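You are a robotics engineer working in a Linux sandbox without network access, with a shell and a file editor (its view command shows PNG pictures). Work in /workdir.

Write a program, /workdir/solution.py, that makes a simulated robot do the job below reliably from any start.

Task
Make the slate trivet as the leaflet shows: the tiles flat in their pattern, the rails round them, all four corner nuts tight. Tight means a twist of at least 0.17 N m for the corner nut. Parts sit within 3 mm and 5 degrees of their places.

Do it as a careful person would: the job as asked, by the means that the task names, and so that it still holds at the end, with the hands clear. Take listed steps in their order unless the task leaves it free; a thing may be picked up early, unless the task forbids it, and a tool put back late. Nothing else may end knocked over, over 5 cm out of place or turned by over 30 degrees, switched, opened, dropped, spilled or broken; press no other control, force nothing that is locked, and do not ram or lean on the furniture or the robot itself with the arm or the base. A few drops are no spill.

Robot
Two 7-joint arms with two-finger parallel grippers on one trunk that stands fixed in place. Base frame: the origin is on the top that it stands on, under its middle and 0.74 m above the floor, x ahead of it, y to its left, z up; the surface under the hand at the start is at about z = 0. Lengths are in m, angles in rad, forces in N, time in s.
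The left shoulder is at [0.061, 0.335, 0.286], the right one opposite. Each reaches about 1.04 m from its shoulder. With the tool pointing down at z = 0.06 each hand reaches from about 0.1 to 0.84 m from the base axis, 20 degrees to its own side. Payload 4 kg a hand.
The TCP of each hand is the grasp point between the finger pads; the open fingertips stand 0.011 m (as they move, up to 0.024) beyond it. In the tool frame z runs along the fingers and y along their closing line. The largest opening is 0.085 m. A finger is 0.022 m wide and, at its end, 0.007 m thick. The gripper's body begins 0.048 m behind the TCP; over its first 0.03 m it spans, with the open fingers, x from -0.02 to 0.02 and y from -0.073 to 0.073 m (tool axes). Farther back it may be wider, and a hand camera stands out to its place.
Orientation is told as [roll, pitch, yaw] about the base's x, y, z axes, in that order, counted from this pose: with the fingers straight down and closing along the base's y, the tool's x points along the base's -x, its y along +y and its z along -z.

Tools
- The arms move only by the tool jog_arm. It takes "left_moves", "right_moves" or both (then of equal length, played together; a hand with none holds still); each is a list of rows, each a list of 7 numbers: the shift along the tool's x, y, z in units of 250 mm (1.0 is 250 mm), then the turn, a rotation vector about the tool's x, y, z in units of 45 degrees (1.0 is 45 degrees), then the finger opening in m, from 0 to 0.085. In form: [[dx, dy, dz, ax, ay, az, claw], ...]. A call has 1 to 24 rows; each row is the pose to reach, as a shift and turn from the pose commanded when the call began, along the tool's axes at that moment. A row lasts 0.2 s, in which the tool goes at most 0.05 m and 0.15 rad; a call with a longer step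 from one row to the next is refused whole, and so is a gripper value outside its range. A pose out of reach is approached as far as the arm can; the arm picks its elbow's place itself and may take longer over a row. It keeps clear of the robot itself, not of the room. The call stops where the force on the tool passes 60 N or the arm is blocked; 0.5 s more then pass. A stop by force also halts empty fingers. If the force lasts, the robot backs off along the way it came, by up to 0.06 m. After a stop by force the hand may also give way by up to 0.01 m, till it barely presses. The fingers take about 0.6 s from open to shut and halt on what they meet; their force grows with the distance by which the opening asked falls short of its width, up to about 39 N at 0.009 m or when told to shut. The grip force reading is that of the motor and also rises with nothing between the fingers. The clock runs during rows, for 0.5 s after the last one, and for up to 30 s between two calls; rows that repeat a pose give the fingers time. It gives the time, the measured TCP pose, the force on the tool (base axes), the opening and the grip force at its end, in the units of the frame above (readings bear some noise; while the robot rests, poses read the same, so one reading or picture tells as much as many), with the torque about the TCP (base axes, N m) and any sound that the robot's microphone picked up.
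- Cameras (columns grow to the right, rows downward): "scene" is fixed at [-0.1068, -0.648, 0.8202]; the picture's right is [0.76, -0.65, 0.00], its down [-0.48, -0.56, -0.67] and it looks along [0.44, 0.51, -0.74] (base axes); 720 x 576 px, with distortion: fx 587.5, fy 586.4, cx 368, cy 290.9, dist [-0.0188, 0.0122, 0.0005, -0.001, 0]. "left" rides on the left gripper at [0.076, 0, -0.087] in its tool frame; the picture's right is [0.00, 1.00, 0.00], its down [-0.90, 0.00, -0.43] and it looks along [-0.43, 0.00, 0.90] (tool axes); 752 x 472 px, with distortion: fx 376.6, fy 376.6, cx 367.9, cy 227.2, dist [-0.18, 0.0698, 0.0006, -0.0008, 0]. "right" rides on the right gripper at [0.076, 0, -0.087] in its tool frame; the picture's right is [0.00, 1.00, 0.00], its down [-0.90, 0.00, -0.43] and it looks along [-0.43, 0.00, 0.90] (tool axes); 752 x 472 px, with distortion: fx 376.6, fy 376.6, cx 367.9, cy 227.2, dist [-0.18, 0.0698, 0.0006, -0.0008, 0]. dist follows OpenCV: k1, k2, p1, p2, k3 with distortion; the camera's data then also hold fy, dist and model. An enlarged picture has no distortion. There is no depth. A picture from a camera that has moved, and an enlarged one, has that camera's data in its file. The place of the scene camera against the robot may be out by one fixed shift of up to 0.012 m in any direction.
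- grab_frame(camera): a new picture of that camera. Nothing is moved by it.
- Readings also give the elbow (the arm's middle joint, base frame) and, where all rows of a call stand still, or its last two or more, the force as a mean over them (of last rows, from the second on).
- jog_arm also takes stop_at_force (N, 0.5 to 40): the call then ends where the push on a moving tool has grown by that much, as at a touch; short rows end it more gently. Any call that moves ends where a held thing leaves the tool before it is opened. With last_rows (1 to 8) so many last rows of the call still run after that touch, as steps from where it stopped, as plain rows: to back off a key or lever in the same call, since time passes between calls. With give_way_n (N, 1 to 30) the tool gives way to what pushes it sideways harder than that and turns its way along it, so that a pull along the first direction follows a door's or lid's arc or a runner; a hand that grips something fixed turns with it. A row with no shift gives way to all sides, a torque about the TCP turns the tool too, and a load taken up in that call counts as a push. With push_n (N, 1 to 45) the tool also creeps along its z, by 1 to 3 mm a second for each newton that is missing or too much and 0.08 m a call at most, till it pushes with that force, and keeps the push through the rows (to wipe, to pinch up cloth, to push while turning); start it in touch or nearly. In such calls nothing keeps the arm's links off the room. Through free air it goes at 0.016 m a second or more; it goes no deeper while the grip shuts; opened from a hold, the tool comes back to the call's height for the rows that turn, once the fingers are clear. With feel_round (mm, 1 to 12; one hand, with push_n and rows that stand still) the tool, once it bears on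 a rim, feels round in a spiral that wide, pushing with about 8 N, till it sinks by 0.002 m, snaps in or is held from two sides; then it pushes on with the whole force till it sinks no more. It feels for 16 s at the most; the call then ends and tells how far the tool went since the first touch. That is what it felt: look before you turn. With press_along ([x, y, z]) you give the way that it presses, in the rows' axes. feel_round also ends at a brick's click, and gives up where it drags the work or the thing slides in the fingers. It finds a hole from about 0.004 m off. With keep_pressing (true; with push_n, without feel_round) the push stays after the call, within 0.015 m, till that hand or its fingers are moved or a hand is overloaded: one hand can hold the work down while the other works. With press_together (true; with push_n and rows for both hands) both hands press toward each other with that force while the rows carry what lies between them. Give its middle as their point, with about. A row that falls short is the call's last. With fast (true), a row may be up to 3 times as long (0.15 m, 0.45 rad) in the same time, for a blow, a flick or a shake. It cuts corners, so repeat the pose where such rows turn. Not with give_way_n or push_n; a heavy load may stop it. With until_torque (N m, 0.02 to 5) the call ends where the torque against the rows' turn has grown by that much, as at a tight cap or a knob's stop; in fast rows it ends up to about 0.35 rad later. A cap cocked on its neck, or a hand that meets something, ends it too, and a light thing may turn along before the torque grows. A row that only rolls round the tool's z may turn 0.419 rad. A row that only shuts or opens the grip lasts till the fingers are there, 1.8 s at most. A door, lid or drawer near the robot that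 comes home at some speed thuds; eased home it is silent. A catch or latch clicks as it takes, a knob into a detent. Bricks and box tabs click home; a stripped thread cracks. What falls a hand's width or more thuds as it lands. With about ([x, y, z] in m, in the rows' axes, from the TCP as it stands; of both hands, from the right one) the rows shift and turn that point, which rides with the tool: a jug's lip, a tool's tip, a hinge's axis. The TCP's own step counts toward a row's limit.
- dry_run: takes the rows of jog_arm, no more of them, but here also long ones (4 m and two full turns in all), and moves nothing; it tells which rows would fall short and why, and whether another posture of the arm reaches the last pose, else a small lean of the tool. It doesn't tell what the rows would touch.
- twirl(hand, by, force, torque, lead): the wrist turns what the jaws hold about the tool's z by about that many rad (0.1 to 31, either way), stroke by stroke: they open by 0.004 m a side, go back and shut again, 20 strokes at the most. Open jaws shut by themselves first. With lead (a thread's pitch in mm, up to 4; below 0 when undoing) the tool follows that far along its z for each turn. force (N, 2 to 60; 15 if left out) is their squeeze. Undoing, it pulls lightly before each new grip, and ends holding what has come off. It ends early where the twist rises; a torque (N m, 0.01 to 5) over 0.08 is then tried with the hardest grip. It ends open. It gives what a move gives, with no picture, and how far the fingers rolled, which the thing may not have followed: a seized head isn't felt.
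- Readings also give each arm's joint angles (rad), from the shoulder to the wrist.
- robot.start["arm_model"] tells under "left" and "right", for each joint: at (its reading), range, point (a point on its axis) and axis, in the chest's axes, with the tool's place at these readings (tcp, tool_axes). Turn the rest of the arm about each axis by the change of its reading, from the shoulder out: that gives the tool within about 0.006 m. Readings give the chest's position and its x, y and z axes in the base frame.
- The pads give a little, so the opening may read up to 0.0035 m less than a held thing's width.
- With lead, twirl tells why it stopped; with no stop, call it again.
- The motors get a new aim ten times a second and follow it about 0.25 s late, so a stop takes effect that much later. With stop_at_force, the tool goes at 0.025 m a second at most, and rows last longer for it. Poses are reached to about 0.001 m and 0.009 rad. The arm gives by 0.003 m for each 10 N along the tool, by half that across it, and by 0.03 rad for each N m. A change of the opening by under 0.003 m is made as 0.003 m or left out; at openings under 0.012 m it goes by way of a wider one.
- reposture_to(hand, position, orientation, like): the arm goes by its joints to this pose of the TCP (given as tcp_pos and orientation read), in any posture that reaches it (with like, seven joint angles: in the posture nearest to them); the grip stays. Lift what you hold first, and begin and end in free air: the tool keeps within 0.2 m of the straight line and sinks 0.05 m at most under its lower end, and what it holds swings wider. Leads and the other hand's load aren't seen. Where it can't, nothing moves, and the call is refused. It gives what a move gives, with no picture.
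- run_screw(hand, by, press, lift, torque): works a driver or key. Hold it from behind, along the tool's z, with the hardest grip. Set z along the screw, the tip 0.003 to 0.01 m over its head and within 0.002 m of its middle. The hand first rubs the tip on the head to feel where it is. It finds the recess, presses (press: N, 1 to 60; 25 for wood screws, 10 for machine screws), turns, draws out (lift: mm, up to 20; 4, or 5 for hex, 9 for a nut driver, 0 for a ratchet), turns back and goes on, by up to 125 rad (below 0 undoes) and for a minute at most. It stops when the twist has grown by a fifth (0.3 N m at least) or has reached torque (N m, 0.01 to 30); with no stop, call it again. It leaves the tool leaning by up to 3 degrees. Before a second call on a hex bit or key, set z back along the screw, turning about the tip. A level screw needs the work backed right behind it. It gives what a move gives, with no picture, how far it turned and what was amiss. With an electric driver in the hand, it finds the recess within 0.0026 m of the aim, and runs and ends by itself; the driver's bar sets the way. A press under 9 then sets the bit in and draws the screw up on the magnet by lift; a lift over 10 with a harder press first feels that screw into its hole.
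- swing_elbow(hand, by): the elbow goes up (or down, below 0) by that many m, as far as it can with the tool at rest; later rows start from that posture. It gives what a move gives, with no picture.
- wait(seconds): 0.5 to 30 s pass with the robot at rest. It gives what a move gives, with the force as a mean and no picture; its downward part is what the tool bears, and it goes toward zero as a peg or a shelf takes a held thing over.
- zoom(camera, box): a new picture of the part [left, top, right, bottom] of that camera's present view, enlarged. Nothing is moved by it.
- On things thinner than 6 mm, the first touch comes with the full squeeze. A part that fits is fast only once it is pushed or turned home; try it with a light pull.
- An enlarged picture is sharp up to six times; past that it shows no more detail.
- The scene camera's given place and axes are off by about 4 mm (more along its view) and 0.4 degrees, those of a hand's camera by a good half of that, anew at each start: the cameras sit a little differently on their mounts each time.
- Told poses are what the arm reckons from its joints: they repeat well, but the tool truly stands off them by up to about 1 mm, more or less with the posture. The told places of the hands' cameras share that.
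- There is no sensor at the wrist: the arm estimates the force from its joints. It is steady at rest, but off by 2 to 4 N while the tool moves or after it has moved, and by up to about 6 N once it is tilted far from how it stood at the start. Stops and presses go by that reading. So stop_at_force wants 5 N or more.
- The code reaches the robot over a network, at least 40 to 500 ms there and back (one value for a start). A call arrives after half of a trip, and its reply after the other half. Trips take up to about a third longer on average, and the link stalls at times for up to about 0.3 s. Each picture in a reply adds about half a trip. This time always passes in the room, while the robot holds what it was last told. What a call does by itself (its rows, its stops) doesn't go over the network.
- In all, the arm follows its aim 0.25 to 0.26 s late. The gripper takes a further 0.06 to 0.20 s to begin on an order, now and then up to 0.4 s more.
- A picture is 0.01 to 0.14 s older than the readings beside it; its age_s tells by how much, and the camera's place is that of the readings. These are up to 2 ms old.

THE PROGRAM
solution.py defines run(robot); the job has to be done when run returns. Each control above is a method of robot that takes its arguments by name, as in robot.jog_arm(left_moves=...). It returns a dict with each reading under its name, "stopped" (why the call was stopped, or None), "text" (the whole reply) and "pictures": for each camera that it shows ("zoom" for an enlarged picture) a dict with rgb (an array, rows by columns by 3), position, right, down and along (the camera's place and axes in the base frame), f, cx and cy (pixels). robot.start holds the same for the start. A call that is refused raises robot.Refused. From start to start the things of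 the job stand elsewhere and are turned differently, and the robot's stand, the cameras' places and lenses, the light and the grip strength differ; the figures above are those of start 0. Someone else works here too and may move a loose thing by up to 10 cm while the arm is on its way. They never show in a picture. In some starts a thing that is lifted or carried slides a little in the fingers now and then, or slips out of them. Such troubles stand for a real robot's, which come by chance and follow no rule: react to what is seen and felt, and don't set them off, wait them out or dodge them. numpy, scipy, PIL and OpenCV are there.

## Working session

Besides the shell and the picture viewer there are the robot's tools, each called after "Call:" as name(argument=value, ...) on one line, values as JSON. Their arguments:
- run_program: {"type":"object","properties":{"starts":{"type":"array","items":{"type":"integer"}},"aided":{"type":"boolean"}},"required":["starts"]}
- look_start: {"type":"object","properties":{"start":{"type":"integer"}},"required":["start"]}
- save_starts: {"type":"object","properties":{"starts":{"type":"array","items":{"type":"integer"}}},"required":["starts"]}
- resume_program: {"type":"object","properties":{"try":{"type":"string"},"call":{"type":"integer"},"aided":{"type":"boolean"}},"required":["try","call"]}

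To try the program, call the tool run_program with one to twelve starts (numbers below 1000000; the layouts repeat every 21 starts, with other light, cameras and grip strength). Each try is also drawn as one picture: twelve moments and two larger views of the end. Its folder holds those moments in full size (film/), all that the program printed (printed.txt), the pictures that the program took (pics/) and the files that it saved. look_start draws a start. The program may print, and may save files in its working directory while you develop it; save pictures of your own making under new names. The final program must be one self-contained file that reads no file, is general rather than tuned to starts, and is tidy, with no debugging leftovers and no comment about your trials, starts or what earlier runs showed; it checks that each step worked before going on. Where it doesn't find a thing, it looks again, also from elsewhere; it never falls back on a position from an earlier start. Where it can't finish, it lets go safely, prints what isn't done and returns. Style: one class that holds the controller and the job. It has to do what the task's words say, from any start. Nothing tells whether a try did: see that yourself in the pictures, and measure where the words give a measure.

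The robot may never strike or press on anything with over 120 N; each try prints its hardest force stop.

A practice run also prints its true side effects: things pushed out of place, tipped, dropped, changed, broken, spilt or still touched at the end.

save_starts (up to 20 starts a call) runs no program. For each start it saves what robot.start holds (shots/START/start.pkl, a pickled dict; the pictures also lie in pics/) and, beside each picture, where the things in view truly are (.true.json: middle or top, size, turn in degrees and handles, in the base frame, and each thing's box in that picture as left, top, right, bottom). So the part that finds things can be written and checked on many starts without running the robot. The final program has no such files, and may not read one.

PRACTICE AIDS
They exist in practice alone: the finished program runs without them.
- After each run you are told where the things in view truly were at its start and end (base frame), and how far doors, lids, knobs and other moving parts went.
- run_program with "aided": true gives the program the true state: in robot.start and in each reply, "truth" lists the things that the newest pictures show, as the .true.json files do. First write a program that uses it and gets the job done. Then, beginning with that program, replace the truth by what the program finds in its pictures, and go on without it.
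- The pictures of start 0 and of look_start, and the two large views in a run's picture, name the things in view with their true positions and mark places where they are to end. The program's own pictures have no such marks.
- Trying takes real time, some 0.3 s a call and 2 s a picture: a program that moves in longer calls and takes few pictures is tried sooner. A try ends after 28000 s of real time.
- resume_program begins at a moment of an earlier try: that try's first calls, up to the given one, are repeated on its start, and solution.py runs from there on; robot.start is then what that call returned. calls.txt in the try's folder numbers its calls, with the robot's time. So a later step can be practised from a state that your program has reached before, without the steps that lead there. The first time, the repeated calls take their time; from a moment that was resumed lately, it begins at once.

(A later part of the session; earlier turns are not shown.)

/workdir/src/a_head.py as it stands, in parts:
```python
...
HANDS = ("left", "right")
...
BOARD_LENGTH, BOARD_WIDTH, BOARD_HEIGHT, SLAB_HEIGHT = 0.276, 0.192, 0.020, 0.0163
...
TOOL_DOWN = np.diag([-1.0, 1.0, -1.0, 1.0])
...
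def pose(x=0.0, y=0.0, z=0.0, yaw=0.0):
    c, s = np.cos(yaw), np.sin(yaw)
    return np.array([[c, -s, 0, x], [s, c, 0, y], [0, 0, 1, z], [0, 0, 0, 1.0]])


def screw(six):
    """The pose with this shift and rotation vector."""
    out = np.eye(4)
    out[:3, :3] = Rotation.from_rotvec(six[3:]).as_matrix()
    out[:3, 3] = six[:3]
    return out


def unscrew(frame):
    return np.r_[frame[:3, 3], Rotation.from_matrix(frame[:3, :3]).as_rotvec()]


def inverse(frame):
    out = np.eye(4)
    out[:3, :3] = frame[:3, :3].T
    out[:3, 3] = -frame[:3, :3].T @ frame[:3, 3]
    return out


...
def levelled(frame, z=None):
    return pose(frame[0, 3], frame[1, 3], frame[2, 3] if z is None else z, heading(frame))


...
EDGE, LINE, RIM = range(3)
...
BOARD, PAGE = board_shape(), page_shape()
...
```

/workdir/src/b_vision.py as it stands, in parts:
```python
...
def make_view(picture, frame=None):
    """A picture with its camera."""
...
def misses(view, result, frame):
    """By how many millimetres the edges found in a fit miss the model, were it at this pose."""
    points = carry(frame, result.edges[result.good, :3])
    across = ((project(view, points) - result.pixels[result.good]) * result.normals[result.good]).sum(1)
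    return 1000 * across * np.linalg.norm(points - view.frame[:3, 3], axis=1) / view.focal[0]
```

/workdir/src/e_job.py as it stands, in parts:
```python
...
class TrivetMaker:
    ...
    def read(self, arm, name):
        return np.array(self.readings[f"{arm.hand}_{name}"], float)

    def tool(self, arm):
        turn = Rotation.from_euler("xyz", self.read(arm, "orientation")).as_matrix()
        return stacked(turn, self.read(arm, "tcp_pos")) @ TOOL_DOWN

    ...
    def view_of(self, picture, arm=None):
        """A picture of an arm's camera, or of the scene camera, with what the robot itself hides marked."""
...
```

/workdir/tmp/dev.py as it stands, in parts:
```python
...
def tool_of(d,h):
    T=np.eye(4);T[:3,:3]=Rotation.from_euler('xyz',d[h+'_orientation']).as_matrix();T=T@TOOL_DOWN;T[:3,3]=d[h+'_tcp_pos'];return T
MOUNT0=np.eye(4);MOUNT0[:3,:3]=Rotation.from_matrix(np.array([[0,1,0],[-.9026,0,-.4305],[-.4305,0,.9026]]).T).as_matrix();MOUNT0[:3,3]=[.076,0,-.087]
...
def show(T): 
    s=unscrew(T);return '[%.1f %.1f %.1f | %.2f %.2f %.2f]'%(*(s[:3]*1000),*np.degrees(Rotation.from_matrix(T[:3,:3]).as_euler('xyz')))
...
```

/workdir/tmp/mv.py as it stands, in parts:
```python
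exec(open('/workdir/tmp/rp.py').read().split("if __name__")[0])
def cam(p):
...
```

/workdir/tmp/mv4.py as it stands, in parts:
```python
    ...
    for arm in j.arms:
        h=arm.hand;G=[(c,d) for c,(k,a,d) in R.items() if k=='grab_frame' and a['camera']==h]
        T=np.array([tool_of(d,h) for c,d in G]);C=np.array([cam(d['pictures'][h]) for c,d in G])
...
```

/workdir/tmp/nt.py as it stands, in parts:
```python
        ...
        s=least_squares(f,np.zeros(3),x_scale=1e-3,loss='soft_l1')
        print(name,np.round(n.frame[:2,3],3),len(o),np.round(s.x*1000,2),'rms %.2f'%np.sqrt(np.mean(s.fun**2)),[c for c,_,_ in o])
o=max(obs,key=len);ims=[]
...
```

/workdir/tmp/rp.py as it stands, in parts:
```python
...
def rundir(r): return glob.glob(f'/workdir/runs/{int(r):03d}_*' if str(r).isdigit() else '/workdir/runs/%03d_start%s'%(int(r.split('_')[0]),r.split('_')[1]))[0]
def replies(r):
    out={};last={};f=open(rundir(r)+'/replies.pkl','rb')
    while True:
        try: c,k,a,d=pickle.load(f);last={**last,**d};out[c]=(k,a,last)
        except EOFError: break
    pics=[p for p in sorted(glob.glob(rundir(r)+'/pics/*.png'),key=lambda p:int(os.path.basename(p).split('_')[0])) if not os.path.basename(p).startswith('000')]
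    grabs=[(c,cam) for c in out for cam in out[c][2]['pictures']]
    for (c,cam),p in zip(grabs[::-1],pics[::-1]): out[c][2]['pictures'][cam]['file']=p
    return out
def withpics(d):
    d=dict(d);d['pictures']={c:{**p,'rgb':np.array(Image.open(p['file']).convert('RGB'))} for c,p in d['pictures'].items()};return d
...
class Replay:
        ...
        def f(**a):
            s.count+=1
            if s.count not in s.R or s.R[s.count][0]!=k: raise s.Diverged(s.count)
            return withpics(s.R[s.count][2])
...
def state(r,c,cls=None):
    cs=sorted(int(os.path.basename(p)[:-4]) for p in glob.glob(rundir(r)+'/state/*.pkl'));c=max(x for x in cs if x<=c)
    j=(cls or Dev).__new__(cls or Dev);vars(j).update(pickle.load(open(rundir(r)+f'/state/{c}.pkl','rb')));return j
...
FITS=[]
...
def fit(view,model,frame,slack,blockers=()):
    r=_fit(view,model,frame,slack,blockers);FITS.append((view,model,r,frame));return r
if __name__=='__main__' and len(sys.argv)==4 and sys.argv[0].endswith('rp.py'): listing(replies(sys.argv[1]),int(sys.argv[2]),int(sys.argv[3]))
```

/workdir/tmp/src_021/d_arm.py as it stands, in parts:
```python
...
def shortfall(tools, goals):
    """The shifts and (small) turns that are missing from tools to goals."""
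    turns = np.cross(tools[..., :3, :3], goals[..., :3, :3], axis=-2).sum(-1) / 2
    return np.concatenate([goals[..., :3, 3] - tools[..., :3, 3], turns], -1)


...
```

```bash
cd /workdir && cat > tmp/mv5.py <<'E'
exec(open('/workdir/tmp/rp.py').read().split("if __name__")[0])
def cam(p): return make_view({**p,'rgb':np.zeros((4,4,3))}).frame
for r in sys.argv[1:]:
    R=replies(r);j=state(r,min(int(os.path.basename(p)[:-4]) for p in glob.glob(rundir(r)+'/state/*.pkl')))
    B=levelled(j.board,BOARD_HEIGHT)
    for arm in j.arms:
        h=arm.hand;G=[(c,d) for c,(k,a,d) in R.items() if k=='grab_frame' and a['camera']==h]
        T=np.array([tool_of(d,h) for c,d in G]);C=np.array([cam(d['pictures'][h]) for c,d in G])
        def res(x):
            P=T@(MOUNT0@screw(x[:6]));P[:,:3,3]+=x[6:9];P[:,:3,:3]=Rotation.from_rotvec(x[9:]).as_matrix()@P[:,:3,:3]
            return 1000*shortfall(P,C)
        b=least_squares(lambda x:np.r_[res(x).ravel(),x*300],np.zeros(12),loss='soft_l1',x_scale=.001).x
        seen=[];M0=arm.blank.frame
        for c,d in G[:4]:
            j.readings.update(d);v=j.view_of(withpics(d)['pictures'][h],arm);v.tool=tool_of(d,h);f=fit(v,BOARD,B,(.002,.002,.002,.005,.005,.01))
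            if f.share>.5: f.good&=f.edges[:,13]==LINE;seen.append((v,f))
        sp=np.r_[np.repeat([0.003, 0.004], 3), 0.01, 0.01, 0.05]
        def mis(x):
            for v,_ in seen: v.frame=v.tool@M0@screw(x[:6])
            return np.concatenate([misses(v,f,B@pose(x[6],x[7],0,x[8])) for v,f in seen]+[x/sp])
        s=least_squares(mis,np.zeros(9),x_scale=sp,loss='soft_l1').x
        dm=unscrew(M0@screw(s[:6])@inverse(M0))
        print(r,h,len(seen),'M',(1000*b[:6]).round(1),'rms',res(b).std(0).round(2),'| board',(1000*s[6:]).round(1),'mount(tool axes)',(1000*dm).round(1),'rms %.2f'%mis(s)[:-9].std())
        FITS.clear()
E
python tmp/mv5.py 21_0 21_2 21_4 21_5 21_7 21_8 21_9 21_11 21_13 21_15 21_18 21_20
```

```text
21_0 left 4 M [ 0.   0.4 -0.1  0.1 -0.4  0.3] rms [0.31 0.21 0.27 1.02 0.9  0.84] | board [ 0.6 -0.9 -4.2] mount(tool axes) [-2.1  0.7  0.3  8.5 -0.3 -2.2] rms 0.26
21_0 right 4 M [-0.1  0.3  0.1  0.2 -0.5  1. ] rms [0.22 0.24 0.2  1.06 0.86 0.91] | board [ 0.8 -0.8 -0.9] mount(tool axes) [-0.7  0.4  0.8  0.4  1.8  0.1] rms 0.06
21_2 left 4 M [ 0.   0.   0.6  0.1 -0.3  0.5] rms [0.32 0.3  0.33 1.51 1.49 1.22] | board [-0.2 -1.   2. ] mount(tool axes) [-1.2 -1.4 -0.8 -4.1  2.8  0.8] rms 0.19
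21_2 right 4 M [ 0.   0.3  0.  -0.1  0.1  0.2] rms [0.37 0.35 0.33 1.59 1.51 1.55] | board [-0.8 -0.6 -3.3] mount(tool axes) [-2.5  0.2  1.3 -3.   1.7  0.8] rms 0.15
21_4 left 4 M [-0.1  0.2  0.1  0.2 -0.1  0.2] rms [0.22 0.25 0.21 0.73 0.71 0.7 ] | board [ 0.7 -0.5  1.5] mount(tool axes) [ 1.1  1.5 -2.5  2.3  1.  -0.7] rms 0.06
21_4 right 4 M [ 0.   0.3  0.1  0.2 -0.3  0.5] rms [0.24 0.21 0.22 0.82 0.92 0.89] | board [ 1.1 -0.   3.9] mount(tool axes) [ 2.6  0.  -3.2 -1.5 -2.1  0.5] rms 0.13
21_5 left 4 M [-0.   0.3  0.1  0.2 -0.   0.2] rms [0.21 0.25 0.23 0.81 0.78 0.9 ] | board [-0.7 -0.6 -2.6] mount(tool axes) [ 1.5  2.7 -3.7  0.6  3.2 -1. ] rms 0.11
21_5 right 4 M [ 0.   0.3  0.1  0.2 -0.   0.2] rms [0.24 0.25 0.44 0.63 1.   0.75] | board [-0.3 -0.7  4.2] mount(tool axes) [ 2.9 -0.9 -2.4 -2.4 -4.8  0.2] rms 0.24
21_7 left 4 M [ 0.2  0.3 -0.5 -0.9  0.  -1.7] rms [0.23 0.25 0.33 1.17 1.94 1.44] | board [-0.6 -0.   8.6] mount(tool axes) [  0.   -1.2   1.4   1.2 -12.1  -0.1] rms 0.27
21_7 right 4 M [-0.   0.2  0.1  0.  -0.3  0.5] rms [0.4  0.35 0.31 1.43 1.68 1.65] | board [-0.9  0.8 -1.2] mount(tool axes) [ 0.1 -4.4  3.8 -0.1 -7.8  0.1] rms 0.19
21_8 left 4 M [-0.   0.1  0.4 -0.1  0.2 -0.2] rms [0.34 0.36 0.31 1.54 1.37 1.2 ] | board [ 1.2  0.4 -3.9] mount(tool axes) [ 0.4  1.  -0.6 -2.8 -0.1  1. ] rms 0.10
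21_8 right 4 M [-0.   0.4  0.2  0.5  0.4 -0.6] rms [0.33 0.33 0.35 1.66 1.31 1.42] | board [0.9 1.1 0.9] mount(tool axes) [ 2.8 -0.4 -0.3  3.2 -5.9 -1.2] rms 0.20
21_9 left 4 M [-0.   0.2  0.2  0.3  0.5 -0.9] rms [0.32 0.36 0.26 1.27 1.17 1.28] | board [ 1.1  0.6 -0.9] mount(tool axes) [-0.7  2.3 -0.1 -3.2  1.2  0.3] rms 0.11
21_9 right 4 M [-0.  -0.1  0.1  0.2  0.3 -0.5] rms [0.27 0.33 0.29 1.28 1.23 1.24] | board [ 1.1  0.4 -0.6] mount(tool axes) [-2.5  2.2 -1.4  0.2  0.4 -0.4] rms 0.08
21_11 left 4 M [-0.1  0.3 -0.1 -0.5 -1.1  1.7] rms [0.39 0.36 0.27 1.52 0.6  0.91] | board [ 0.9  0.9 -1.7] mount(tool axes) [ 1.4  2.4  3.4  3.5 -2.1 -1.4] rms 0.25
21_11 right 4 M [-0.   0.3  0.1  0.1  0.2 -0.4] rms [0.25 0.3  0.31 1.11 1.21 1.02] | board [0.4 0.9 3. ] mount(tool axes) [-2.9 -2.3  4.4  3.8 -0.4 -1.6] rms 0.14
21_13 left 4 M [-0.   0.   0.5 -0.3  0.   0.3] rms [0.36 0.25 0.39 0.74 1.35 0.95] | board [0.1 2.1 0.3] mount(tool axes) [-3.1  4.1  7.9  1.3 -0.4 -0.9] rms 0.12
21_13 right 4 M [-0.1  0.3 -0.   0.3 -0.2  1. ] rms [0.26 0.36 0.31 1.33 1.21 1.12] | board [ 0.5  0.9 -1. ] mount(tool axes) [-1.2 -0.6  5.4  0.6 -1.   0.4] rms 0.12
21_15 left 4 M [-0.   0.2  0.2 -0.2 -0.2  0.6] rms [0.32 0.34 0.34 1.14 1.43 0.89] | board [ 0.6 -1.  -7.4] mount(tool axes) [-3.1 -2.7  4.8 -2.2 -1.6  0.8] rms 0.13
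21_15 right 4 M [ 0.   0.1  0.3  0.5 -0.1  0.4] rms [0.33 0.23 0.28 1.3  1.66 1.23] | board [ 0.7 -0.7 -3.9] mount(tool axes) [-3.  -0.3  1.8 -4.2  5.7  2.1] rms 0.16
21_18 left 4 M [-0.1  0.2  0.1 -0.3 -0.3  0.2] rms [0.35 0.19 0.33 0.78 1.37 1.61] | board [ 0.4 -1.3  0.4] mount(tool axes) [-1.1  0.9 -1.2 -2.6 -9.6  0.1] rms 0.22
21_18 right 4 M [ 0.   0.4 -0.1 -0.1  0.2 -0.5] rms [0.35 0.36 0.36 1.47 1.51 1.39] | board [ 0.2 -0.8 -2.2] mount(tool axes) [-2.7  0.7  4.8 -1.6 -2.7  0.9] rms 0.26
21_20 left 4 M [-0.   0.2  0.1 -0.5 -0.4  1.1] rms [0.3  0.33 0.56 1.94 1.47 1.12] | board [-0.8 -0.7 -2.9] mount(tool axes) [ 0.9 -0.  -4.8 -3.5 -0.3  1.2] rms 0.19
21_20 right 4 M [ 0.   0.4 -0.1 -0.  -0.9  1.7] rms [0.26 0.33 0.31 1.19 1.25 1.27] | board [-0.9  0.4 -6.4] mount(tool axes) [ 0.2 -3.1 -1.4 -9.7 -5.4  8.8] rms 0.26
```

```bash
cd /workdir && cat > tmp/mv6.py <<'E'
exec(open('/workdir/tmp/rp.py').read().split("if __name__")[0])
def cam(p): return make_view({**p,'rgb':np.zeros((4,4,3))}).frame
r=sys.argv[1];R=replies(r)
for h in HANDS[:2]:
    G=[(c,d) for c,(k,a,d) in R.items() if k=='grab_frame' and a['camera']==h]
    print({k:v for k,v in G[0][1]['pictures'][h].items()})
    T=np.array([tool_of(d,h) for c,d in G]);C=np.array([cam(d['pictures'][h]) for c,d in G])
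    def res(x):
        P=T@(MOUNT0@screw(x[:6]));P[:,:3,3]+=x[6:9];P[:,:3,:3]=Rotation.from_rotvec(x[9:]).as_matrix()@P[:,:3,:3]
        return 1000*shortfall(P,C)
    b=least_squares(lambda x:np.r_[res(x).ravel(),x*300],np.zeros(12),loss='soft_l1',x_scale=.001).x
    print((1000*b).round(1))
    for (c,d),t,e in list(zip(G,T,res(b)))[:28]: print(c,R[c-1][0],show(t@TOOL_DOWN),e.round(1))
E
python tmp/mv6.py 21_2; ls runs/022*/ | head -30; cat runs/022_start*/printed.txt | head -40
```

```text
{'position': array([0.3587, 0.0364, 0.2564]), 'right': array([0.4987, 0.8669, 0.001 ]), 'down': array([ 0.7815, -0.45  ,  0.4321]), 'along': array([ 0.375 , -0.2148, -0.9018]), 'f': 376.6, 'cx': 367.9, 'cy': 227.2, 'fy': 376.6, 'dist': array([-0.18  ,  0.0698,  0.0006, -0.0008,  0.    ]), 'model': 'radial', 'age_s': 0.045, 'file': '/workdir/runs/021_start2/pics/002_left.png'}
[ 0.   0.   0.6  0.1 -0.3  0.5 -0.1  0.7  0.4  1.  -1.6  0.2]
2 jog_arm [424.5 -1.9 169.4 | -0.00 -0.11 -29.91] [ 0.1 -0.3  0.2 -0.1  1.1  0.3]
4 jog_arm [405.1 23.6 100.1 | 0.23 0.00 75.23] [-0.3  0.4 -0.  -0.5 -1.5 -1.2]
6 jog_arm [377.0 3.7 170.5 | 0.00 -0.11 -165.01] [-0.5 -0.2  0.5 -1.2 -2.1  0.5]
8 jog_arm [409.0 -2.8 100.0 | 0.11 -0.23 -59.93] [-0.3  0.4  0.3 -0.3  0.5 -1.6]
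26 jog_arm [345.0 424.7 280.6 | 0.23 0.00 -92.88] [ 0.4 -0.3  0.1  2.7  2.4  1.2]
29 jog_arm [300.7 150.7 280.9 | 0.06 0.00 -147.88] [ 0.  -0.   0.1 -1.1  0.4  1.1]
32 jog_arm [221.7 -206.4 279.7 | 0.00 -0.11 -121.30] [-0.4 -0.2  0.8  0.   0.2  0.3]
35 jog_arm [145.4 42.1 280.3 | 0.23 0.00 175.50] [-0.2 -0.4 -0.3  1.  -0.8 -1.1]
37 jog_arm [359.3 330.5 280.6 | 0.23 0.00 111.61] [-0.2 -0.1 -0.5  3.  -1.3  0.3]
291 jog_arm [30.5 -130.5 94.2 | 0.06 -0.11 109.89] [ 0.7  0.6 -0.1 -1.5  2.1  0.8]
296 jog_arm [373.3 119.5 89.4 | -0.17 0.40 177.90] [-0.2  0.   0.   1.3 -1.9  0.5]
303 jog_arm [373.9 119.2 115.1 | 0.11 0.23 177.90] [-0.2  0.4 -0.2 -0.1  0.6 -0.3]
309 jog_arm [369.0 67.4 101.7 | 0.69 0.11 -92.30] [ 0.  -0.2  0.1 -1.3 -1.   1.5]
315 jog_arm [368.7 67.8 93.9 | 0.11 0.23 -92.19] [ 0.2  0.2 -0.3 -2.4 -0.1 -1.6]
322 jog_arm [370.0 67.5 102.1 | 0.57 0.17 -92.19] [-0.1 -0.1 -0.2  0.3 -1.   0.1]
324 jog_arm [202.7 183.4 96.2 | 0.34 -14.09 -177.79] [-0.4  0.1  0.1  2.9 -0.   0.4]
329 jog_arm [444.4 113.8 88.9 | -0.17 -14.21 177.79] [-0.1  0.2  0.1  0.1 -1.4  1.4]
339 jog_arm [445.9 115.9 116.7 | -0.11 -14.32 177.79] [ 0.2  0.3  0.8  0.1 -0.8  1.3]
344 jog_arm [440.8 63.8 103.6 | 0.11 0.29 -92.30] [-0.5 -0.  -0.2 -0.6 -0.8 -1.3]
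346 jog_arm [228.9 422.2 95.8 | 0.11 -13.98 -179.39] [ 0.5  0.1 -0.4  0.2  1.7  1.7]
351 jog_arm [368.2 -95.2 87.5 | -0.11 -14.09 178.13] [-0.  -0.   0.5 -2.9  0.3 -0.9]
356 jog_arm [369.2 -94.4 114.3 | 0.00 -14.09 177.50] [-0.1  0.1 -0.1 -0.6  0.1  0.5]
362 jog_arm [366.4 -42.6 102.9 | -0.52 0.29 87.89] [-0.4 -0.5 -0.4  2.   1.1 -0.4]
364 jog_arm [385.7 19.9 139.5 | 0.11 0.29 153.90] [-0.   0.3 -0.1  0.4 -0.7 -0.6]
366 jog_arm [407.0 -57.4 94.6 | 0.11 0.11 139.00] [ 0.2  0.1 -0.2  0.2  0.1  0. ]
371 jog_arm [381.3 -128.8 199.6 | 0.00 -0.40 125.02] [-0.1  0.4  0.9 -1.7 -2.7  0.6]
373 jog_arm [381.8 -128.2 200.1 | -0.23 -0.11 56.38] [0.1 0.  0.  0.4 0.4 2.4]
375 jog_arm [382.1 -128.6 200.2 | 0.00 0.00 -6.70] [-0.1 -0.3  0.2 -0.3 -0.5  1.8]
{'position': array([ 0.3588, -0.0134,  0.2573]), 'right': array([-0.4996,  0.8663, -0.0035]), 'down': array([0.7809, 0.4521, 0.4311]), 'along': array([ 0.375 ,  0.2126, -0.9022]), 'f': 376.6, 'cx': 367.9, 'cy': 227.2, 'fy': 376.6, 'dist': array([-0.18  ,  0.0698,  0.0006, -0.0008,  0.    ]), 'model': 'radial', 'age_s': 0.033, 'file': '/workdir/runs/021_start2/pics/016_right.png'}
[ 0.   0.3  0.  -0.1  0.1  0.2 -0.9  0.6  0.3  1.2 -1.6  0.1]
12 jog_arm [425.8 23.3 170.1 | -0.29 0.11 30.14] [-0.5  0.3 -0.4  1.3  0.  -2.8]
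14 jog_arm [406.8 -4.0 99.8 | 0.11 0.11 -75.17] [ 0.  -0.2 -0.2 -0.  -0.3  0.9]
16 jog_arm [378.8 17.5 170.5 | -0.23 0.00 164.78] [ 0.1  0.  -0.2 -2.   0.4  1.8]
18 jog_arm [411.2 23.3 99.7 | 0.11 0.23 59.87] [ 0.  -0.3 -0.   0.7 -0.7  2.7]
20 jog_arm [404.7 -73.3 279.9 | 0.00 -0.17 148.11] [-0.1 -0.3  0.5 -0.7 -0.  -2. ]
22 jog_arm [382.1 128.1 279.8 | 0.23 0.00 165.99] [-0.1 -0.4  0.5  1.1 -1.2  0.4]
24 jog_arm [468.4 -464.2 280.1 | 0.17 0.00 92.93] [-0.3  0.2 -0.2 -0.4 -1.3 -1.7]
41 jog_arm [94.2 75.3 98.9 | 0.06 -0.29 -89.32] [ 0.3 -0.2  0.2  1.6  1.9 -0.4]
46 jog_arm [322.2 61.9 93.4 | 0.00 0.11 -92.99] [-0.5 -0.2 -0.1 -0.4 -1.4 -0.1]
52 jog_arm [322.5 63.5 121.3 | -0.11 0.11 -92.88] [-0.1  0.  -0.4 -0.9  0.8 -0.6]
56 jog_arm [182.9 82.2 279.9 | 0.17 -0.17 -38.10] [-0.3 -0.  -0.2 -0.3 -2.8  2.7]
58 jog_arm [256.3 32.2 98.4 | -0.11 -0.17 -88.41] [-0.3  0.   0.4 -0.4 -2.   1.3]
67 jog_arm [306.3 22.5 200.2 | 0.40 0.00 -56.26] [ 0.5  0.2 -0.  -1.5  3.6 -1.8]
69 jog_arm [255.8 -11.3 98.7 | 0.00 -0.29 -101.18] [-0.5 -0.1  0.1  0.4 -0.8  2.2]
74 jog_arm [488.1 55.8 92.6 | -0.34 0.11 -92.53] [-0.4 -0.5  1.   2.9 -4.   2.1]
84 jog_arm [487.9 55.8 121.8 | 0.11 -0.17 -92.88] [ 0.1  0.2 -0.3  0.  -0.2  0. ]
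88 jog_arm [462.7 286.7 94.3 | 0.11 13.98 -123.13] [-0.9 -0.3  0.1  3.2  0.9  2.3]
93 jog_arm [433.1 6.0 87.5 | -0.23 14.61 -137.62] [-0.3  0.3 -0.2  0.1 -1.3  0.7]
99 jog_arm [433.1 6.4 117.2 | -0.00 14.27 -137.62] [-0.2 -0.  -0.3 -0.2 -0.9 -0.2]
104 jog_arm [411.4 -15.9 94.7 | 0.00 0.40 -137.57] [ 0.4  0.3 -0.3 -1.8  1.6 -0.6]
106 jog_arm [309.2 -425.9 92.5 | -0.11 0.29 -150.92] [ 0.2  0.4 -0.1 -1.8 -0.   2. ]
111 jog_arm [367.6 9.4 83.3 | 0.52 0.00 -137.40] [-0.6 -0.2 -0.   2.   0.6  0.8]
118 jog_arm [368.8 8.0 112.0 | 0.29 0.11 -137.40] [ 0.1  0.   0.  -0.3 -0.4  0.6]
123 jog_arm [341.8 -13.2 93.3 | 0.29 0.40 -137.28] [ 0.5  0.  -0.4 -2.3  2.2 -1.3]
125 jog_arm [166.0 36.0 93.7 | 0.11 0.00 169.82] [ 0.2 -0.1 -0.1  1.1  1.2  1.7]
130 jog_arm [417.9 57.1 85.4 | -0.40 -0.11 132.58] [-0.5  0.   0.4 -1.4 -3.5  0.4]
135 jog_arm [416.4 57.5 114.0 | 0.00 0.52 132.70] [ 0.2  0.  -0.  -0.1  0.7 -0.4]
141 jog_arm [379.8 68.8 94.6 | -0.11 0.00 132.58] [-0.1  0.1 -0.  -0.6  0.8  1.2]
runs/022_start0/:
calls.txt
film
film.png
pics
printed.txt
solution.py
up.pkl

runs/022_start20/:
calls.txt
film
film.png
pics
printed.txt
solution.py
up.pkl

runs/022_start5/:
calls.txt
film
film.png
pics
printed.txt
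solution.py
up.pkl
wall [ 0.83299223 -0.02517084] -1.5584058405611465 leaf [ 0.60101004 -0.02804536] -1.6284058405611468
it found no way there; nothing moved
it found no way there; nothing moved
it found no way there; nothing moved
it found no way there; nothing moved
wall [0.80300202 0.33294826] -0.7457689229224159 leaf [0.50444581 0.00973905] -0.751768922922416
it found no way there; nothing moved
it found no way there; nothing moved
wall [ 0.49293622 -0.44049302] 3.140828367624466 leaf [ 0.49313188 -0.18449309] 3.1268283676244657
```

```bash
cd /workdir && cat > tmp/mv7.py <<'E'
exec(open('/workdir/tmp/rp.py').read().split("if __name__")[0])
def cam(p): return make_view({**p,'rgb':np.zeros((4,4,3))}).frame
for r in sys.argv[1:]:
    R=replies(r);j=state(r,min(int(os.path.basename(p)[:-4]) for p in glob.glob(rundir(r)+'/state/*.pkl')))
    B=levelled(j.board,BOARD_HEIGHT)
    for arm in j.arms:
        h=arm.hand;G=[(c,d) for c,(k,a,d) in R.items() if k=='grab_frame' and a['camera']==h]
        T=np.array([tool_of(d,h) for c,d in G]);C=np.array([cam(d['pictures'][h]) for c,d in G])
        def res(x):
            P=T@(MOUNT0@screw(x[:6]));P[:,:3,3]+=x[6:9];P[:,:3,:3]=Rotation.from_rotvec(x[9:]).as_matrix()@P[:,:3,:3]
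            return 1000*shortfall(P,C)
        b=least_squares(lambda x:np.r_[res(x).ravel(),x*300],np.zeros(12),loss='soft_l1',x_scale=.001).x
        seen=[];M0=MOUNT0@screw(b[:6])
        for c,d in G[:4]:
            j.readings.update(d);v=j.view_of(withpics(d)['pictures'][h],arm);v.tool=tool_of(d,h);f=fit(v,BOARD,B,(.002,.002,.002,.005,.005,.01))
            v.fixed=v.told.copy();v.fixed[:3,3]-=b[6:9];v.fixed[:3,:3]=Rotation.from_rotvec(-b[9:]).as_matrix()@v.fixed[:3,:3]
            if f.share>.5: f.good&=f.edges[:,13]==LINE;seen.append((v,f))
        sp=np.r_[np.repeat([0.003, 0.004], 3), 0.01, 0.01, 0.05];out=[];ms=[]
        for w in ('told',0,.5,1):
            def mis(x):
                for v,_ in seen: a=v.tool@M0;v.frame=(v.told if w=='told' else a@screw(w*unscrew(inverse(a)@v.fixed)))@screw(x[:6])
                return np.concatenate([misses(v,f,B@pose(x[6],x[7],0,x[8])) for v,f in seen]+[x/sp])
            s=least_squares(mis,np.zeros(9),x_scale=sp,loss='soft_l1').x;out.append(mis(s)[:-9].std());ms.append(1000*unscrew(M0@screw(s[:6])@inverse(M0)))
        print(r,h,'rms told/tool/half/fixed',np.round(out,2),'mount tool',ms[1].round(1),'fixed',ms[3].round(1),'board',(1000*s[6:]).round(1))
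        FITS.clear()
E
python tmp/mv7.py 21_0 21_2 21_4 21_5 21_7 21_8 21_9 21_11 21_13 21_15 21_18 21_20
```

```text
21_0 left rms told/tool/half/fixed [0.09 0.26 0.13 0.09] mount tool [-1.3  0.7  0.7  7.4  0.7 -2.2] fixed [-1.   0.2  0.8  2.9 -3.1 -0.7] board [ 0.4 -0.6 -7. ]
21_0 right rms told/tool/half/fixed [0.08 0.06 0.04 0.06] mount tool [-0.1 -0.1  0.5 -0.6  2.5  0.3] fixed [ 0.1  0.4  0.5  2.8  0.8 -0.6] board [ 0.6 -0.7 -1.4]
21_2 left rms told/tool/half/fixed [0.13 0.19 0.07 0.12] mount tool [-1.3 -0.4 -1.3 -5.4  1.5  0.5] fixed [-1.5 -0.2 -1.2 -2.8  3.2  1. ] board [-0.2 -0.8  1.3]
21_2 right rms told/tool/half/fixed [0.08 0.15 0.09 0.06] mount tool [-1.7  0.7  0.8 -3.7 -0.2  0.8] fixed [-1.4  1.   0.7  1.3 -2.2 -0.5] board [-0.8 -0.6 -0.5]
21_4 left rms told/tool/half/fixed [0.17 0.05 0.08 0.15] mount tool [ 1.3  1.2 -2.6  2.3  0.7 -0.7] fixed [ 1.4  0.7 -2.5 -1.6 -1.2  0.3] board [ 0.8 -0.5  1.1]
21_4 right rms told/tool/half/fixed [0.11 0.13 0.1  0.09] mount tool [ 2.5 -0.9 -3.4 -0.2 -2.4  0.4] fixed [ 2.5 -1.3 -3.4 -3.2 -2.2  1.8] board [1.  0.  1.9]
21_5 left rms told/tool/half/fixed [0.3  0.11 0.18 0.29] mount tool [ 2.2  2.7 -3.8 -0.9  2.7 -0.8] fixed [ 2.5  2.1 -3.7 -7.   0.1  0.6] board [-0.7 -0.7 -6.1]
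21_5 right rms told/tool/half/fixed [0.19 0.24 0.19 0.2 ] mount tool [ 3.4 -1.5 -2.8 -2.6 -5.1  0.3] fixed [ 3.3 -1.9 -2.7 -6.9 -4.2  1.8] board [-0.4 -0.5  0.9]
21_7 left rms told/tool/half/fixed [0.08 0.27 0.13 0.09] mount tool [ -0.4  -0.7   2.5   0.5 -11.9  -0.1] fixed [-1.1 -0.7  2.6 -1.  -2.   0.3] board [-0.7 -0.3  7.4]
21_7 right rms told/tool/half/fixed [0.07 0.19 0.11 0.07] mount tool [ 0.  -2.8  3.4 -0.4 -6.9  0. ] fixed [-0.1 -2.8  3.6  0.5 -5.3  0.6] board [-1.1  0.9 -0.6]
21_8 left rms told/tool/half/fixed [0.07 0.1  0.06 0.05] mount tool [ 0.2  0.2 -0.7 -2.7 -1.1  1.1] fixed [-0.1  0.4 -0.8 -0.9  1.9  0.3] board [ 1.5  0.6 -2.8]
21_8 right rms told/tool/half/fixed [0.06 0.2  0.1  0.05] mount tool [ 2.1 -1.2 -0.5  2.4 -7.2 -1. ] fixed [ 1.6 -1.5 -0.6  0.2  0.2  0.3] board [0.8 1.  0.1]
21_9 left rms told/tool/half/fixed [0.07 0.11 0.05 0.06] mount tool [-0.3  1.7 -0.1 -3.8  1.5  0.4] fixed [ 0.1  1.8  0.1 -4.4 -1.9  0.1] board [1.2 0.4 1.1]
21_9 right rms told/tool/half/fixed [0.11 0.08 0.04 0.1 ] mount tool [-3.2  1.  -1.7  0.5  1.6 -0.3] fixed [-2.8  1.  -1.7 -0.9 -2.6  0. ] board [1.1 0.4 1.6]
21_11 left rms told/tool/half/fixed [0.12 0.25 0.11 0.12] mount tool [ 0.4  2.3  3.5  4.7 -1.9 -1.6] fixed [ 0.8  1.2  3.7 -4.5 -7.6  0.8] board [ 0.7  1.1 -7. ]
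21_11 right rms told/tool/half/fixed [0.08 0.14 0.1  0.09] mount tool [-3.7 -2.   3.7  5.  -0.2 -1.9] fixed [-3.8 -2.5  3.9  1.4  0.1 -0.2] board [0.3 0.9 1.5]
21_13 left rms told/tool/half/fixed [0.19 0.12 0.08 0.18] mount tool [-3.6  3.3  7.4  0.8  0.9 -0.8] fixed [-3.3  3.1  7.4 -1.3 -2.9  0.1] board [ 0.1  2.1 -0.7]
21_13 right rms told/tool/half/fixed [0.12 0.12 0.04 0.11] mount tool [-2.3 -0.2  5.2 -0.1 -0.4  0.4] fixed [-2.4  0.2  5.2  4.5  1.3 -0.2] board [0.3 1.  0.3]
21_15 left rms told/tool/half/fixed [0.05 0.13 0.05 0.06] mount tool [-3.  -2.1  4.7 -2.2 -1.6  0.7] fixed [-3.3 -1.8  4.6  0.5 -0.   0.2] board [ 0.7 -1.1 -7.5]
21_15 right rms told/tool/half/fixed [0.06 0.15 0.08 0.05] mount tool [-2.6  0.3  1.3 -4.6  5.5  2. ] fixed [-1.8  1.2  1.6  1.1 -1.8 -0.2] board [ 0.6 -0.6 -0.7]
21_18 left rms told/tool/half/fixed [0.09 0.22 0.11 0.09] mount tool [-0.7  0.7 -1.2 -3.1 -8.5  0.2] fixed [-1.7  0.2 -1.4 -7.1  0.8  0.7] board [ 0.5 -1.3  0.1]
21_18 right rms told/tool/half/fixed [0.05 0.26 0.13 0.05] mount tool [-2.2 -0.1  5.  -1.9 -3.   1.1] fixed [-2.2  0.5  5.1  2.1 -1.8 -0.6] board [ 0.2 -0.7  1.4]
21_20 left rms told/tool/half/fixed [0.06 0.19 0.12 0.08] mount tool [ 0.4  0.7 -5.  -2.7  0.9  0.9] fixed [ 0.8  0.8 -4.9 -1.8 -0.7  0.3] board [-0.7 -0.5 -3.4]
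21_20 right rms told/tool/half/fixed [0.09 0.26 0.15 0.08] mount tool [ 0.5 -2.  -1.6 -9.4 -4.3  7.4] fixed [ 0.9 -1.3 -1.6 -5.1 -4.3  0.4] board [-1.2  0.5 -1. ]
```

```bash
cd /workdir && cat > tmp/mv8.py <<'E'
exec(open('/workdir/tmp/rp.py').read().split("if __name__")[0])
def cam(p): return make_view({**p,'rgb':np.zeros((4,4,3))}).frame
A=[];Bq=[];Cq=[]
for r in sys.argv[1:]:
    R=replies(r)
    for h in HANDS:
        G=[(c,d) for c,(k,a,d) in R.items() if k=='grab_frame' and a['camera']==h]
        T=np.array([tool_of(d,h) for c,d in G]);C=np.array([cam(d['pictures'][h]) for c,d in G])
        def res(x,T=T,C=C):
            P=T@(MOUNT0@screw(x[:6]));P[:,:3,3]+=x[6:9];P[:,:3,:3]=Rotation.from_rotvec(x[9:]).as_matrix()@P[:,:3,:3]
            return 1000*shortfall(P,C)
        b=least_squares(lambda x:np.r_[res(x).ravel(),x*300],np.zeros(12),loss='soft_l1',x_scale=.001).x
        moves=lambda c: h+'_moves' in R[c][1] or R[c][1].get('hand')==h
        for c in R:
            if not moves(c) or R[c][2]['stopped']: continue
            n=c+1
            while n in R and R[n][0]=='grab_frame': n+=1
            if n not in R or moves(n): continue
            e=1000*shortfall(tool_of(R[c][2],h),tool_of(R[n][2],h));A.append(e)
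            if n==c+2 and R[c+1][1]['camera']==h:
                Cm=cam(R[c+1][2]['pictures'][h])[None]
                Bq.append(np.r_[res(b,tool_of(R[c][2],h)[None],Cm)[0],res(b,tool_of(R[n][2],h)[None],Cm)[0]])
            m=n+1
            while m in R and R[m][0]=='grab_frame': m+=1
            if m in R and not moves(m): Cq.append(1000*shortfall(tool_of(R[n][2],h),tool_of(R[m][2],h)))
A=np.array(A);Bq=np.array(Bq);Cq=np.array(Cq)
print(len(A),'settling',np.sqrt((A**2).mean(0)),np.median(np.abs(A),0));print(len(Cq),'later',np.sqrt((Cq**2).mean(0)))
print(len(Bq),'cam vs reply, cam vs later',np.sqrt((Bq**2).mean(0)).round(2))
E
python tmp/mv8.py 21_0 21_2 21_4 21_5 21_7 21_8 21_9 21_11 21_13 21_15 21_18 21_20
```

```text
571 settling [0.3474 0.3852 0.2855 1.823  1.6566 1.8053] [0.1    0.2    0.1    0.7311 0.6104 0.004 ]
350 later [0.0789 0.1347 0.0917 0.4972 0.5915 0.4045]
297 cam vs reply, cam vs later [0.31 0.33 0.35 1.24 1.24 1.13 0.36 0.37 0.28 1.07 1.15 1.23]
```

```bash
cd /workdir && for d in runs/021_start*; do echo "== $d"; grep -v "laid, \|nut tight" $d/printed.txt | cut -c1-130 | awk '{t=$1; $1=""; $2=""; print}' | head -14; done
```

```text
== runs/021_start0
  [358] the beige tile needs a closer look
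  [358] the black tile needs a closer look
  [481] the black tile needs a closer look
  [718] the black tile needs a closer look
  [722] the fingers met something on the way down beside the black tile
  [726] the trivet is finished
== runs/021_start11
  [134] the left hand was stopped: stopped in row 5 (left hand): the arm was blocked (forearm on something outside); the
  [137] the left hand was stopped: stopped in row 5 (left hand): the arm was blocked (forearm on something outside); the
  [204] the left hand was stopped: stopped in row 6 (left hand): the arm was blocked; the commanded pose is now the measu
  [207] the left hand was stopped: stopped in row 2 (left hand): the arm was blocked; the commanded pose is now the measu
  [210] the left hand was stopped: stopped in row 16 (left hand): the arm was blocked; the commanded pose is now the meas
  [213] the left hand was stopped: stopped in row 10 (left hand): the arm was blocked; the commanded pose is now the meas
  [249] the fingers did not close on the beige tile as they should
  [254] the beige tile isn't where it was
  [296] the black tile isn't where it was
  [333] the top of the black tile isn't felt where it should be
  [341] the top of the black tile isn't felt where it should be
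  [349] the top of the black tile isn't felt where it should be
  [357] the top of the black tile isn't felt where it should be
  [365] the top of the black tile isn't felt where it should be
== runs/021_start13
  [35] the left hand was stopped: stopped in row 9 (left hand): the arm was blocked; the commanded pose is now the measur
  [190] the left hand was stopped: stopped in row 11 (left hand): the arm was blocked; the commanded pose is now the meas
  [235] the left hand was stopped: stopped in row 3 (left hand): the arm was blocked (forearm on something outside); the
  [237] the left hand was stopped: stopped in row 2 (left hand): the arm was blocked; the commanded pose is now the measu
  [239] the left hand was stopped: stopped in row 4 (left hand): the arm was blocked; the commanded pose is now the measu
  [241] the left hand was stopped: stopped in row 3 (left hand): the arm was blocked (forearm on something outside); the
  [243] the left hand was stopped: stopped in row 2 (left hand): the arm was blocked (forearm on something outside); the
  [245] the left hand was stopped: stopped in row 2 (left hand): the arm was blocked; the commanded pose is now the measu
  [247] the left hand was stopped: stopped in row 2 (left hand): the arm was blocked (forearm on something outside); the
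  [249] the left hand was stopped: stopped in row 4 (left hand): the arm was blocked (forearm on something outside); the
  [251] the left hand was stopped: stopped in row 2 (left hand): the arm was blocked (forearm on something outside); the
  [256] the left hand was stopped: stopped in row 3 (left hand): the arm was blocked; the commanded pose is now the measu
  [259] the left hand was stopped: stopped in row 2 (left hand): the arm was blocked (forearm on something outside); the
  [261] the left hand was stopped: stopped in row 2 (left hand): the arm was blocked (forearm on something outside); the
== runs/021_start15
  [76] the orange tile slipped out of the right hand
  [174] the right hand has no clear way
  [183] the beige tile slipped out of the right hand
  [340] the top of the grey tile isn't felt where it should be
  [390] the black tile needs a closer look
  [479] the nut isn't on its stud
  [503] the nut stopped 13 mm above its place
  [515] the nut stopped 14 mm above its place
  [527] the nut stopped 13 mm above its place
  [539] the nut stopped 17 mm above its place
  [561] the nut stopped 12 mm above its place
  [573] the nut stopped 14 mm above its place
  [585] the nut stopped 15 mm above its place
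  [597] the nut stopped 16 mm above its place
== runs/021_start18
  [20] the left hand was stopped: stopped in row 6 (left hand): the arm was blocked; the commanded pose is now the measur
  [69] the fingers did not close on the orange tile as they should
  [600] the trivet is finished
== runs/021_start2
  [62] the long rail slipped out of the right hand
  [364] the black tile needs a closer look
  [366] the black tile isn't where it was
  [400] no black tile can be found
  [427] no black tile can be found
  [453] no black tile can be found
  [478] no black tile can be found
  [504] no black tile can be found
  [532] no black tile can be found
  [560] no black tile can be found
  [587] no black tile can be found
  [616] no black tile can be found
  [641] no black tile can be found
  [668] no black tile can be found
== runs/021_start20
  [27] the left hand was stopped: stopped in row 10 (left hand): the arm was blocked (forearm on something outside); the
  [37] the left hand fell short of its aim
  [40] the left hand fell short of its aim
  [140] the left hand was stopped: stopped in row 8 (left hand): the force on the tool passed its limit at 63 N (the read
  [196] the left hand was stopped: stopped in row 6 (left hand): the arm was blocked (forearm on something outside); the
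  [219] the beige tile isn't where it was
  [238] the left hand was stopped: stopped in row 2 (left hand): the arm was blocked; the commanded pose is now the measu
  [244] the left hand was stopped: stopped in row 14 (left hand): the arm was blocked; the commanded pose is now the meas
  [329] the grey tile stopped 12 mm above its place
  [337] the grey tile stopped 3 mm above its place
  [352] the left hand was stopped: stopped in row 15 (left hand): the arm was blocked (forearm on something outside); the
  [386] the black tile needs a closer look
  [412] the orange tile needs a closer look
  [612] the orange tile needs a closer look
== runs/021_start4
  [287] the black tile isn't where it was
  [318] no black tile can be found
  [341] no black tile can be found
  [363] no black tile can be found
  [389] no black tile can be found
  [413] no black tile can be found
  [439] no black tile can be found
  [467] no black tile can be found
  [490] no black tile can be found
  [516] no black tile can be found
  [540] no black tile can be found
  [563] no black tile can be found
  [589] no black tile can be found
  [589] giving up: too much has gone wrong with this step
== runs/021_start5
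  [371] the grey tile stopped 15 mm above its place
  [388] the beige tile needs a closer look
  [428] the short rail isn't where it was
  [465] no short rail can be found
  [492] no short rail can be found
  [518] no short rail can be found
  [542] the top of the short rail isn't felt where it should be
  [675] the right hand was stopped: stopped in row 1 (right hand): the arm was blocked (upper arm on something outside);
  [703] the right hand was stopped: stopped in row 10 (right hand): the arm was blocked; the commanded pose is now the me
  [717] the right hand was stopped: stopped in row 11 (right hand): the arm was blocked; the commanded pose is now the me
  [741] the right hand was stopped: stopped in row 10 (right hand): the arm was blocked (upper arm on something outside);
  [823] the green tile needs a closer look
  [823] the beige tile needs a closer look
  [823] the black tile needs a closer look
== runs/021_start7
  [56] the long rail stopped 27 mm above its place
  [67] the long rail stopped 26 mm above its place
  [121] the left hand has no clear way
  [122] the left hand has no clear way
  [182] the left hand was stopped: stopped in row 3 (left hand): the arm was blocked; the commanded pose is now the measu
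  [243] the left hand was stopped: stopped in row 2 (left hand): the arm was blocked (forearm on something outside); the
  [245] the left hand was stopped: stopped in row 3 (left hand): the arm was blocked (forearm on something outside); the
  [247] the left hand was stopped: stopped in row 2 (left hand): the arm was blocked; the commanded pose is now the measu
  [249] the left hand was stopped: stopped in row 20 (left hand): the arm was blocked; the commanded pose is now the meas
  [262] the left hand was stopped: stopped in row 2 (left hand): the arm was blocked; the commanded pose is now the measu
  [265] the left hand was stopped: stopped in row 2 (left hand): the arm was blocked (forearm on something outside); the
  [268] the left hand was stopped: stopped in row 2 (left hand): the arm was blocked (forearm on something outside); the
  [271] the left hand was stopped: stopped in row 3 (left hand): the arm was blocked; the commanded pose is now the measu
  [274] the left hand was stopped: stopped in row 2 (left hand): the arm was blocked; the commanded pose is now the measu
== runs/021_start8
  [184] the beige tile isn't where it was
  [378] the beige tile needs a closer look
  [389] the black tile needs a closer look
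  [389] the black tile needs a closer look
  [391] the black tile isn't where it was
  [429] no black tile can be found
  [453] no black tile can be found
  [476] no black tile can be found
  [500] no black tile can be found
  [522] no black tile can be found
  [546] no black tile can be found
  [570] no black tile can be found
  [594] no black tile can be found
  [620] no black tile can be found
== runs/021_start9
  [125] the fingers did not close on the green tile as they should
  [129] the green tile isn't where it was
  [340] the black tile needs a closer look
  [364] the black tile isn't where it was
  [395] no black tile can be found
  [423] no black tile can be found
  [450] no black tile can be found
  [475] no black tile can be found
  [501] no black tile can be found
  [528] no black tile can be found
  [550] no black tile can be found
  [574] no black tile can be found
  [598] no black tile can be found
  [621] no black tile can be found
```

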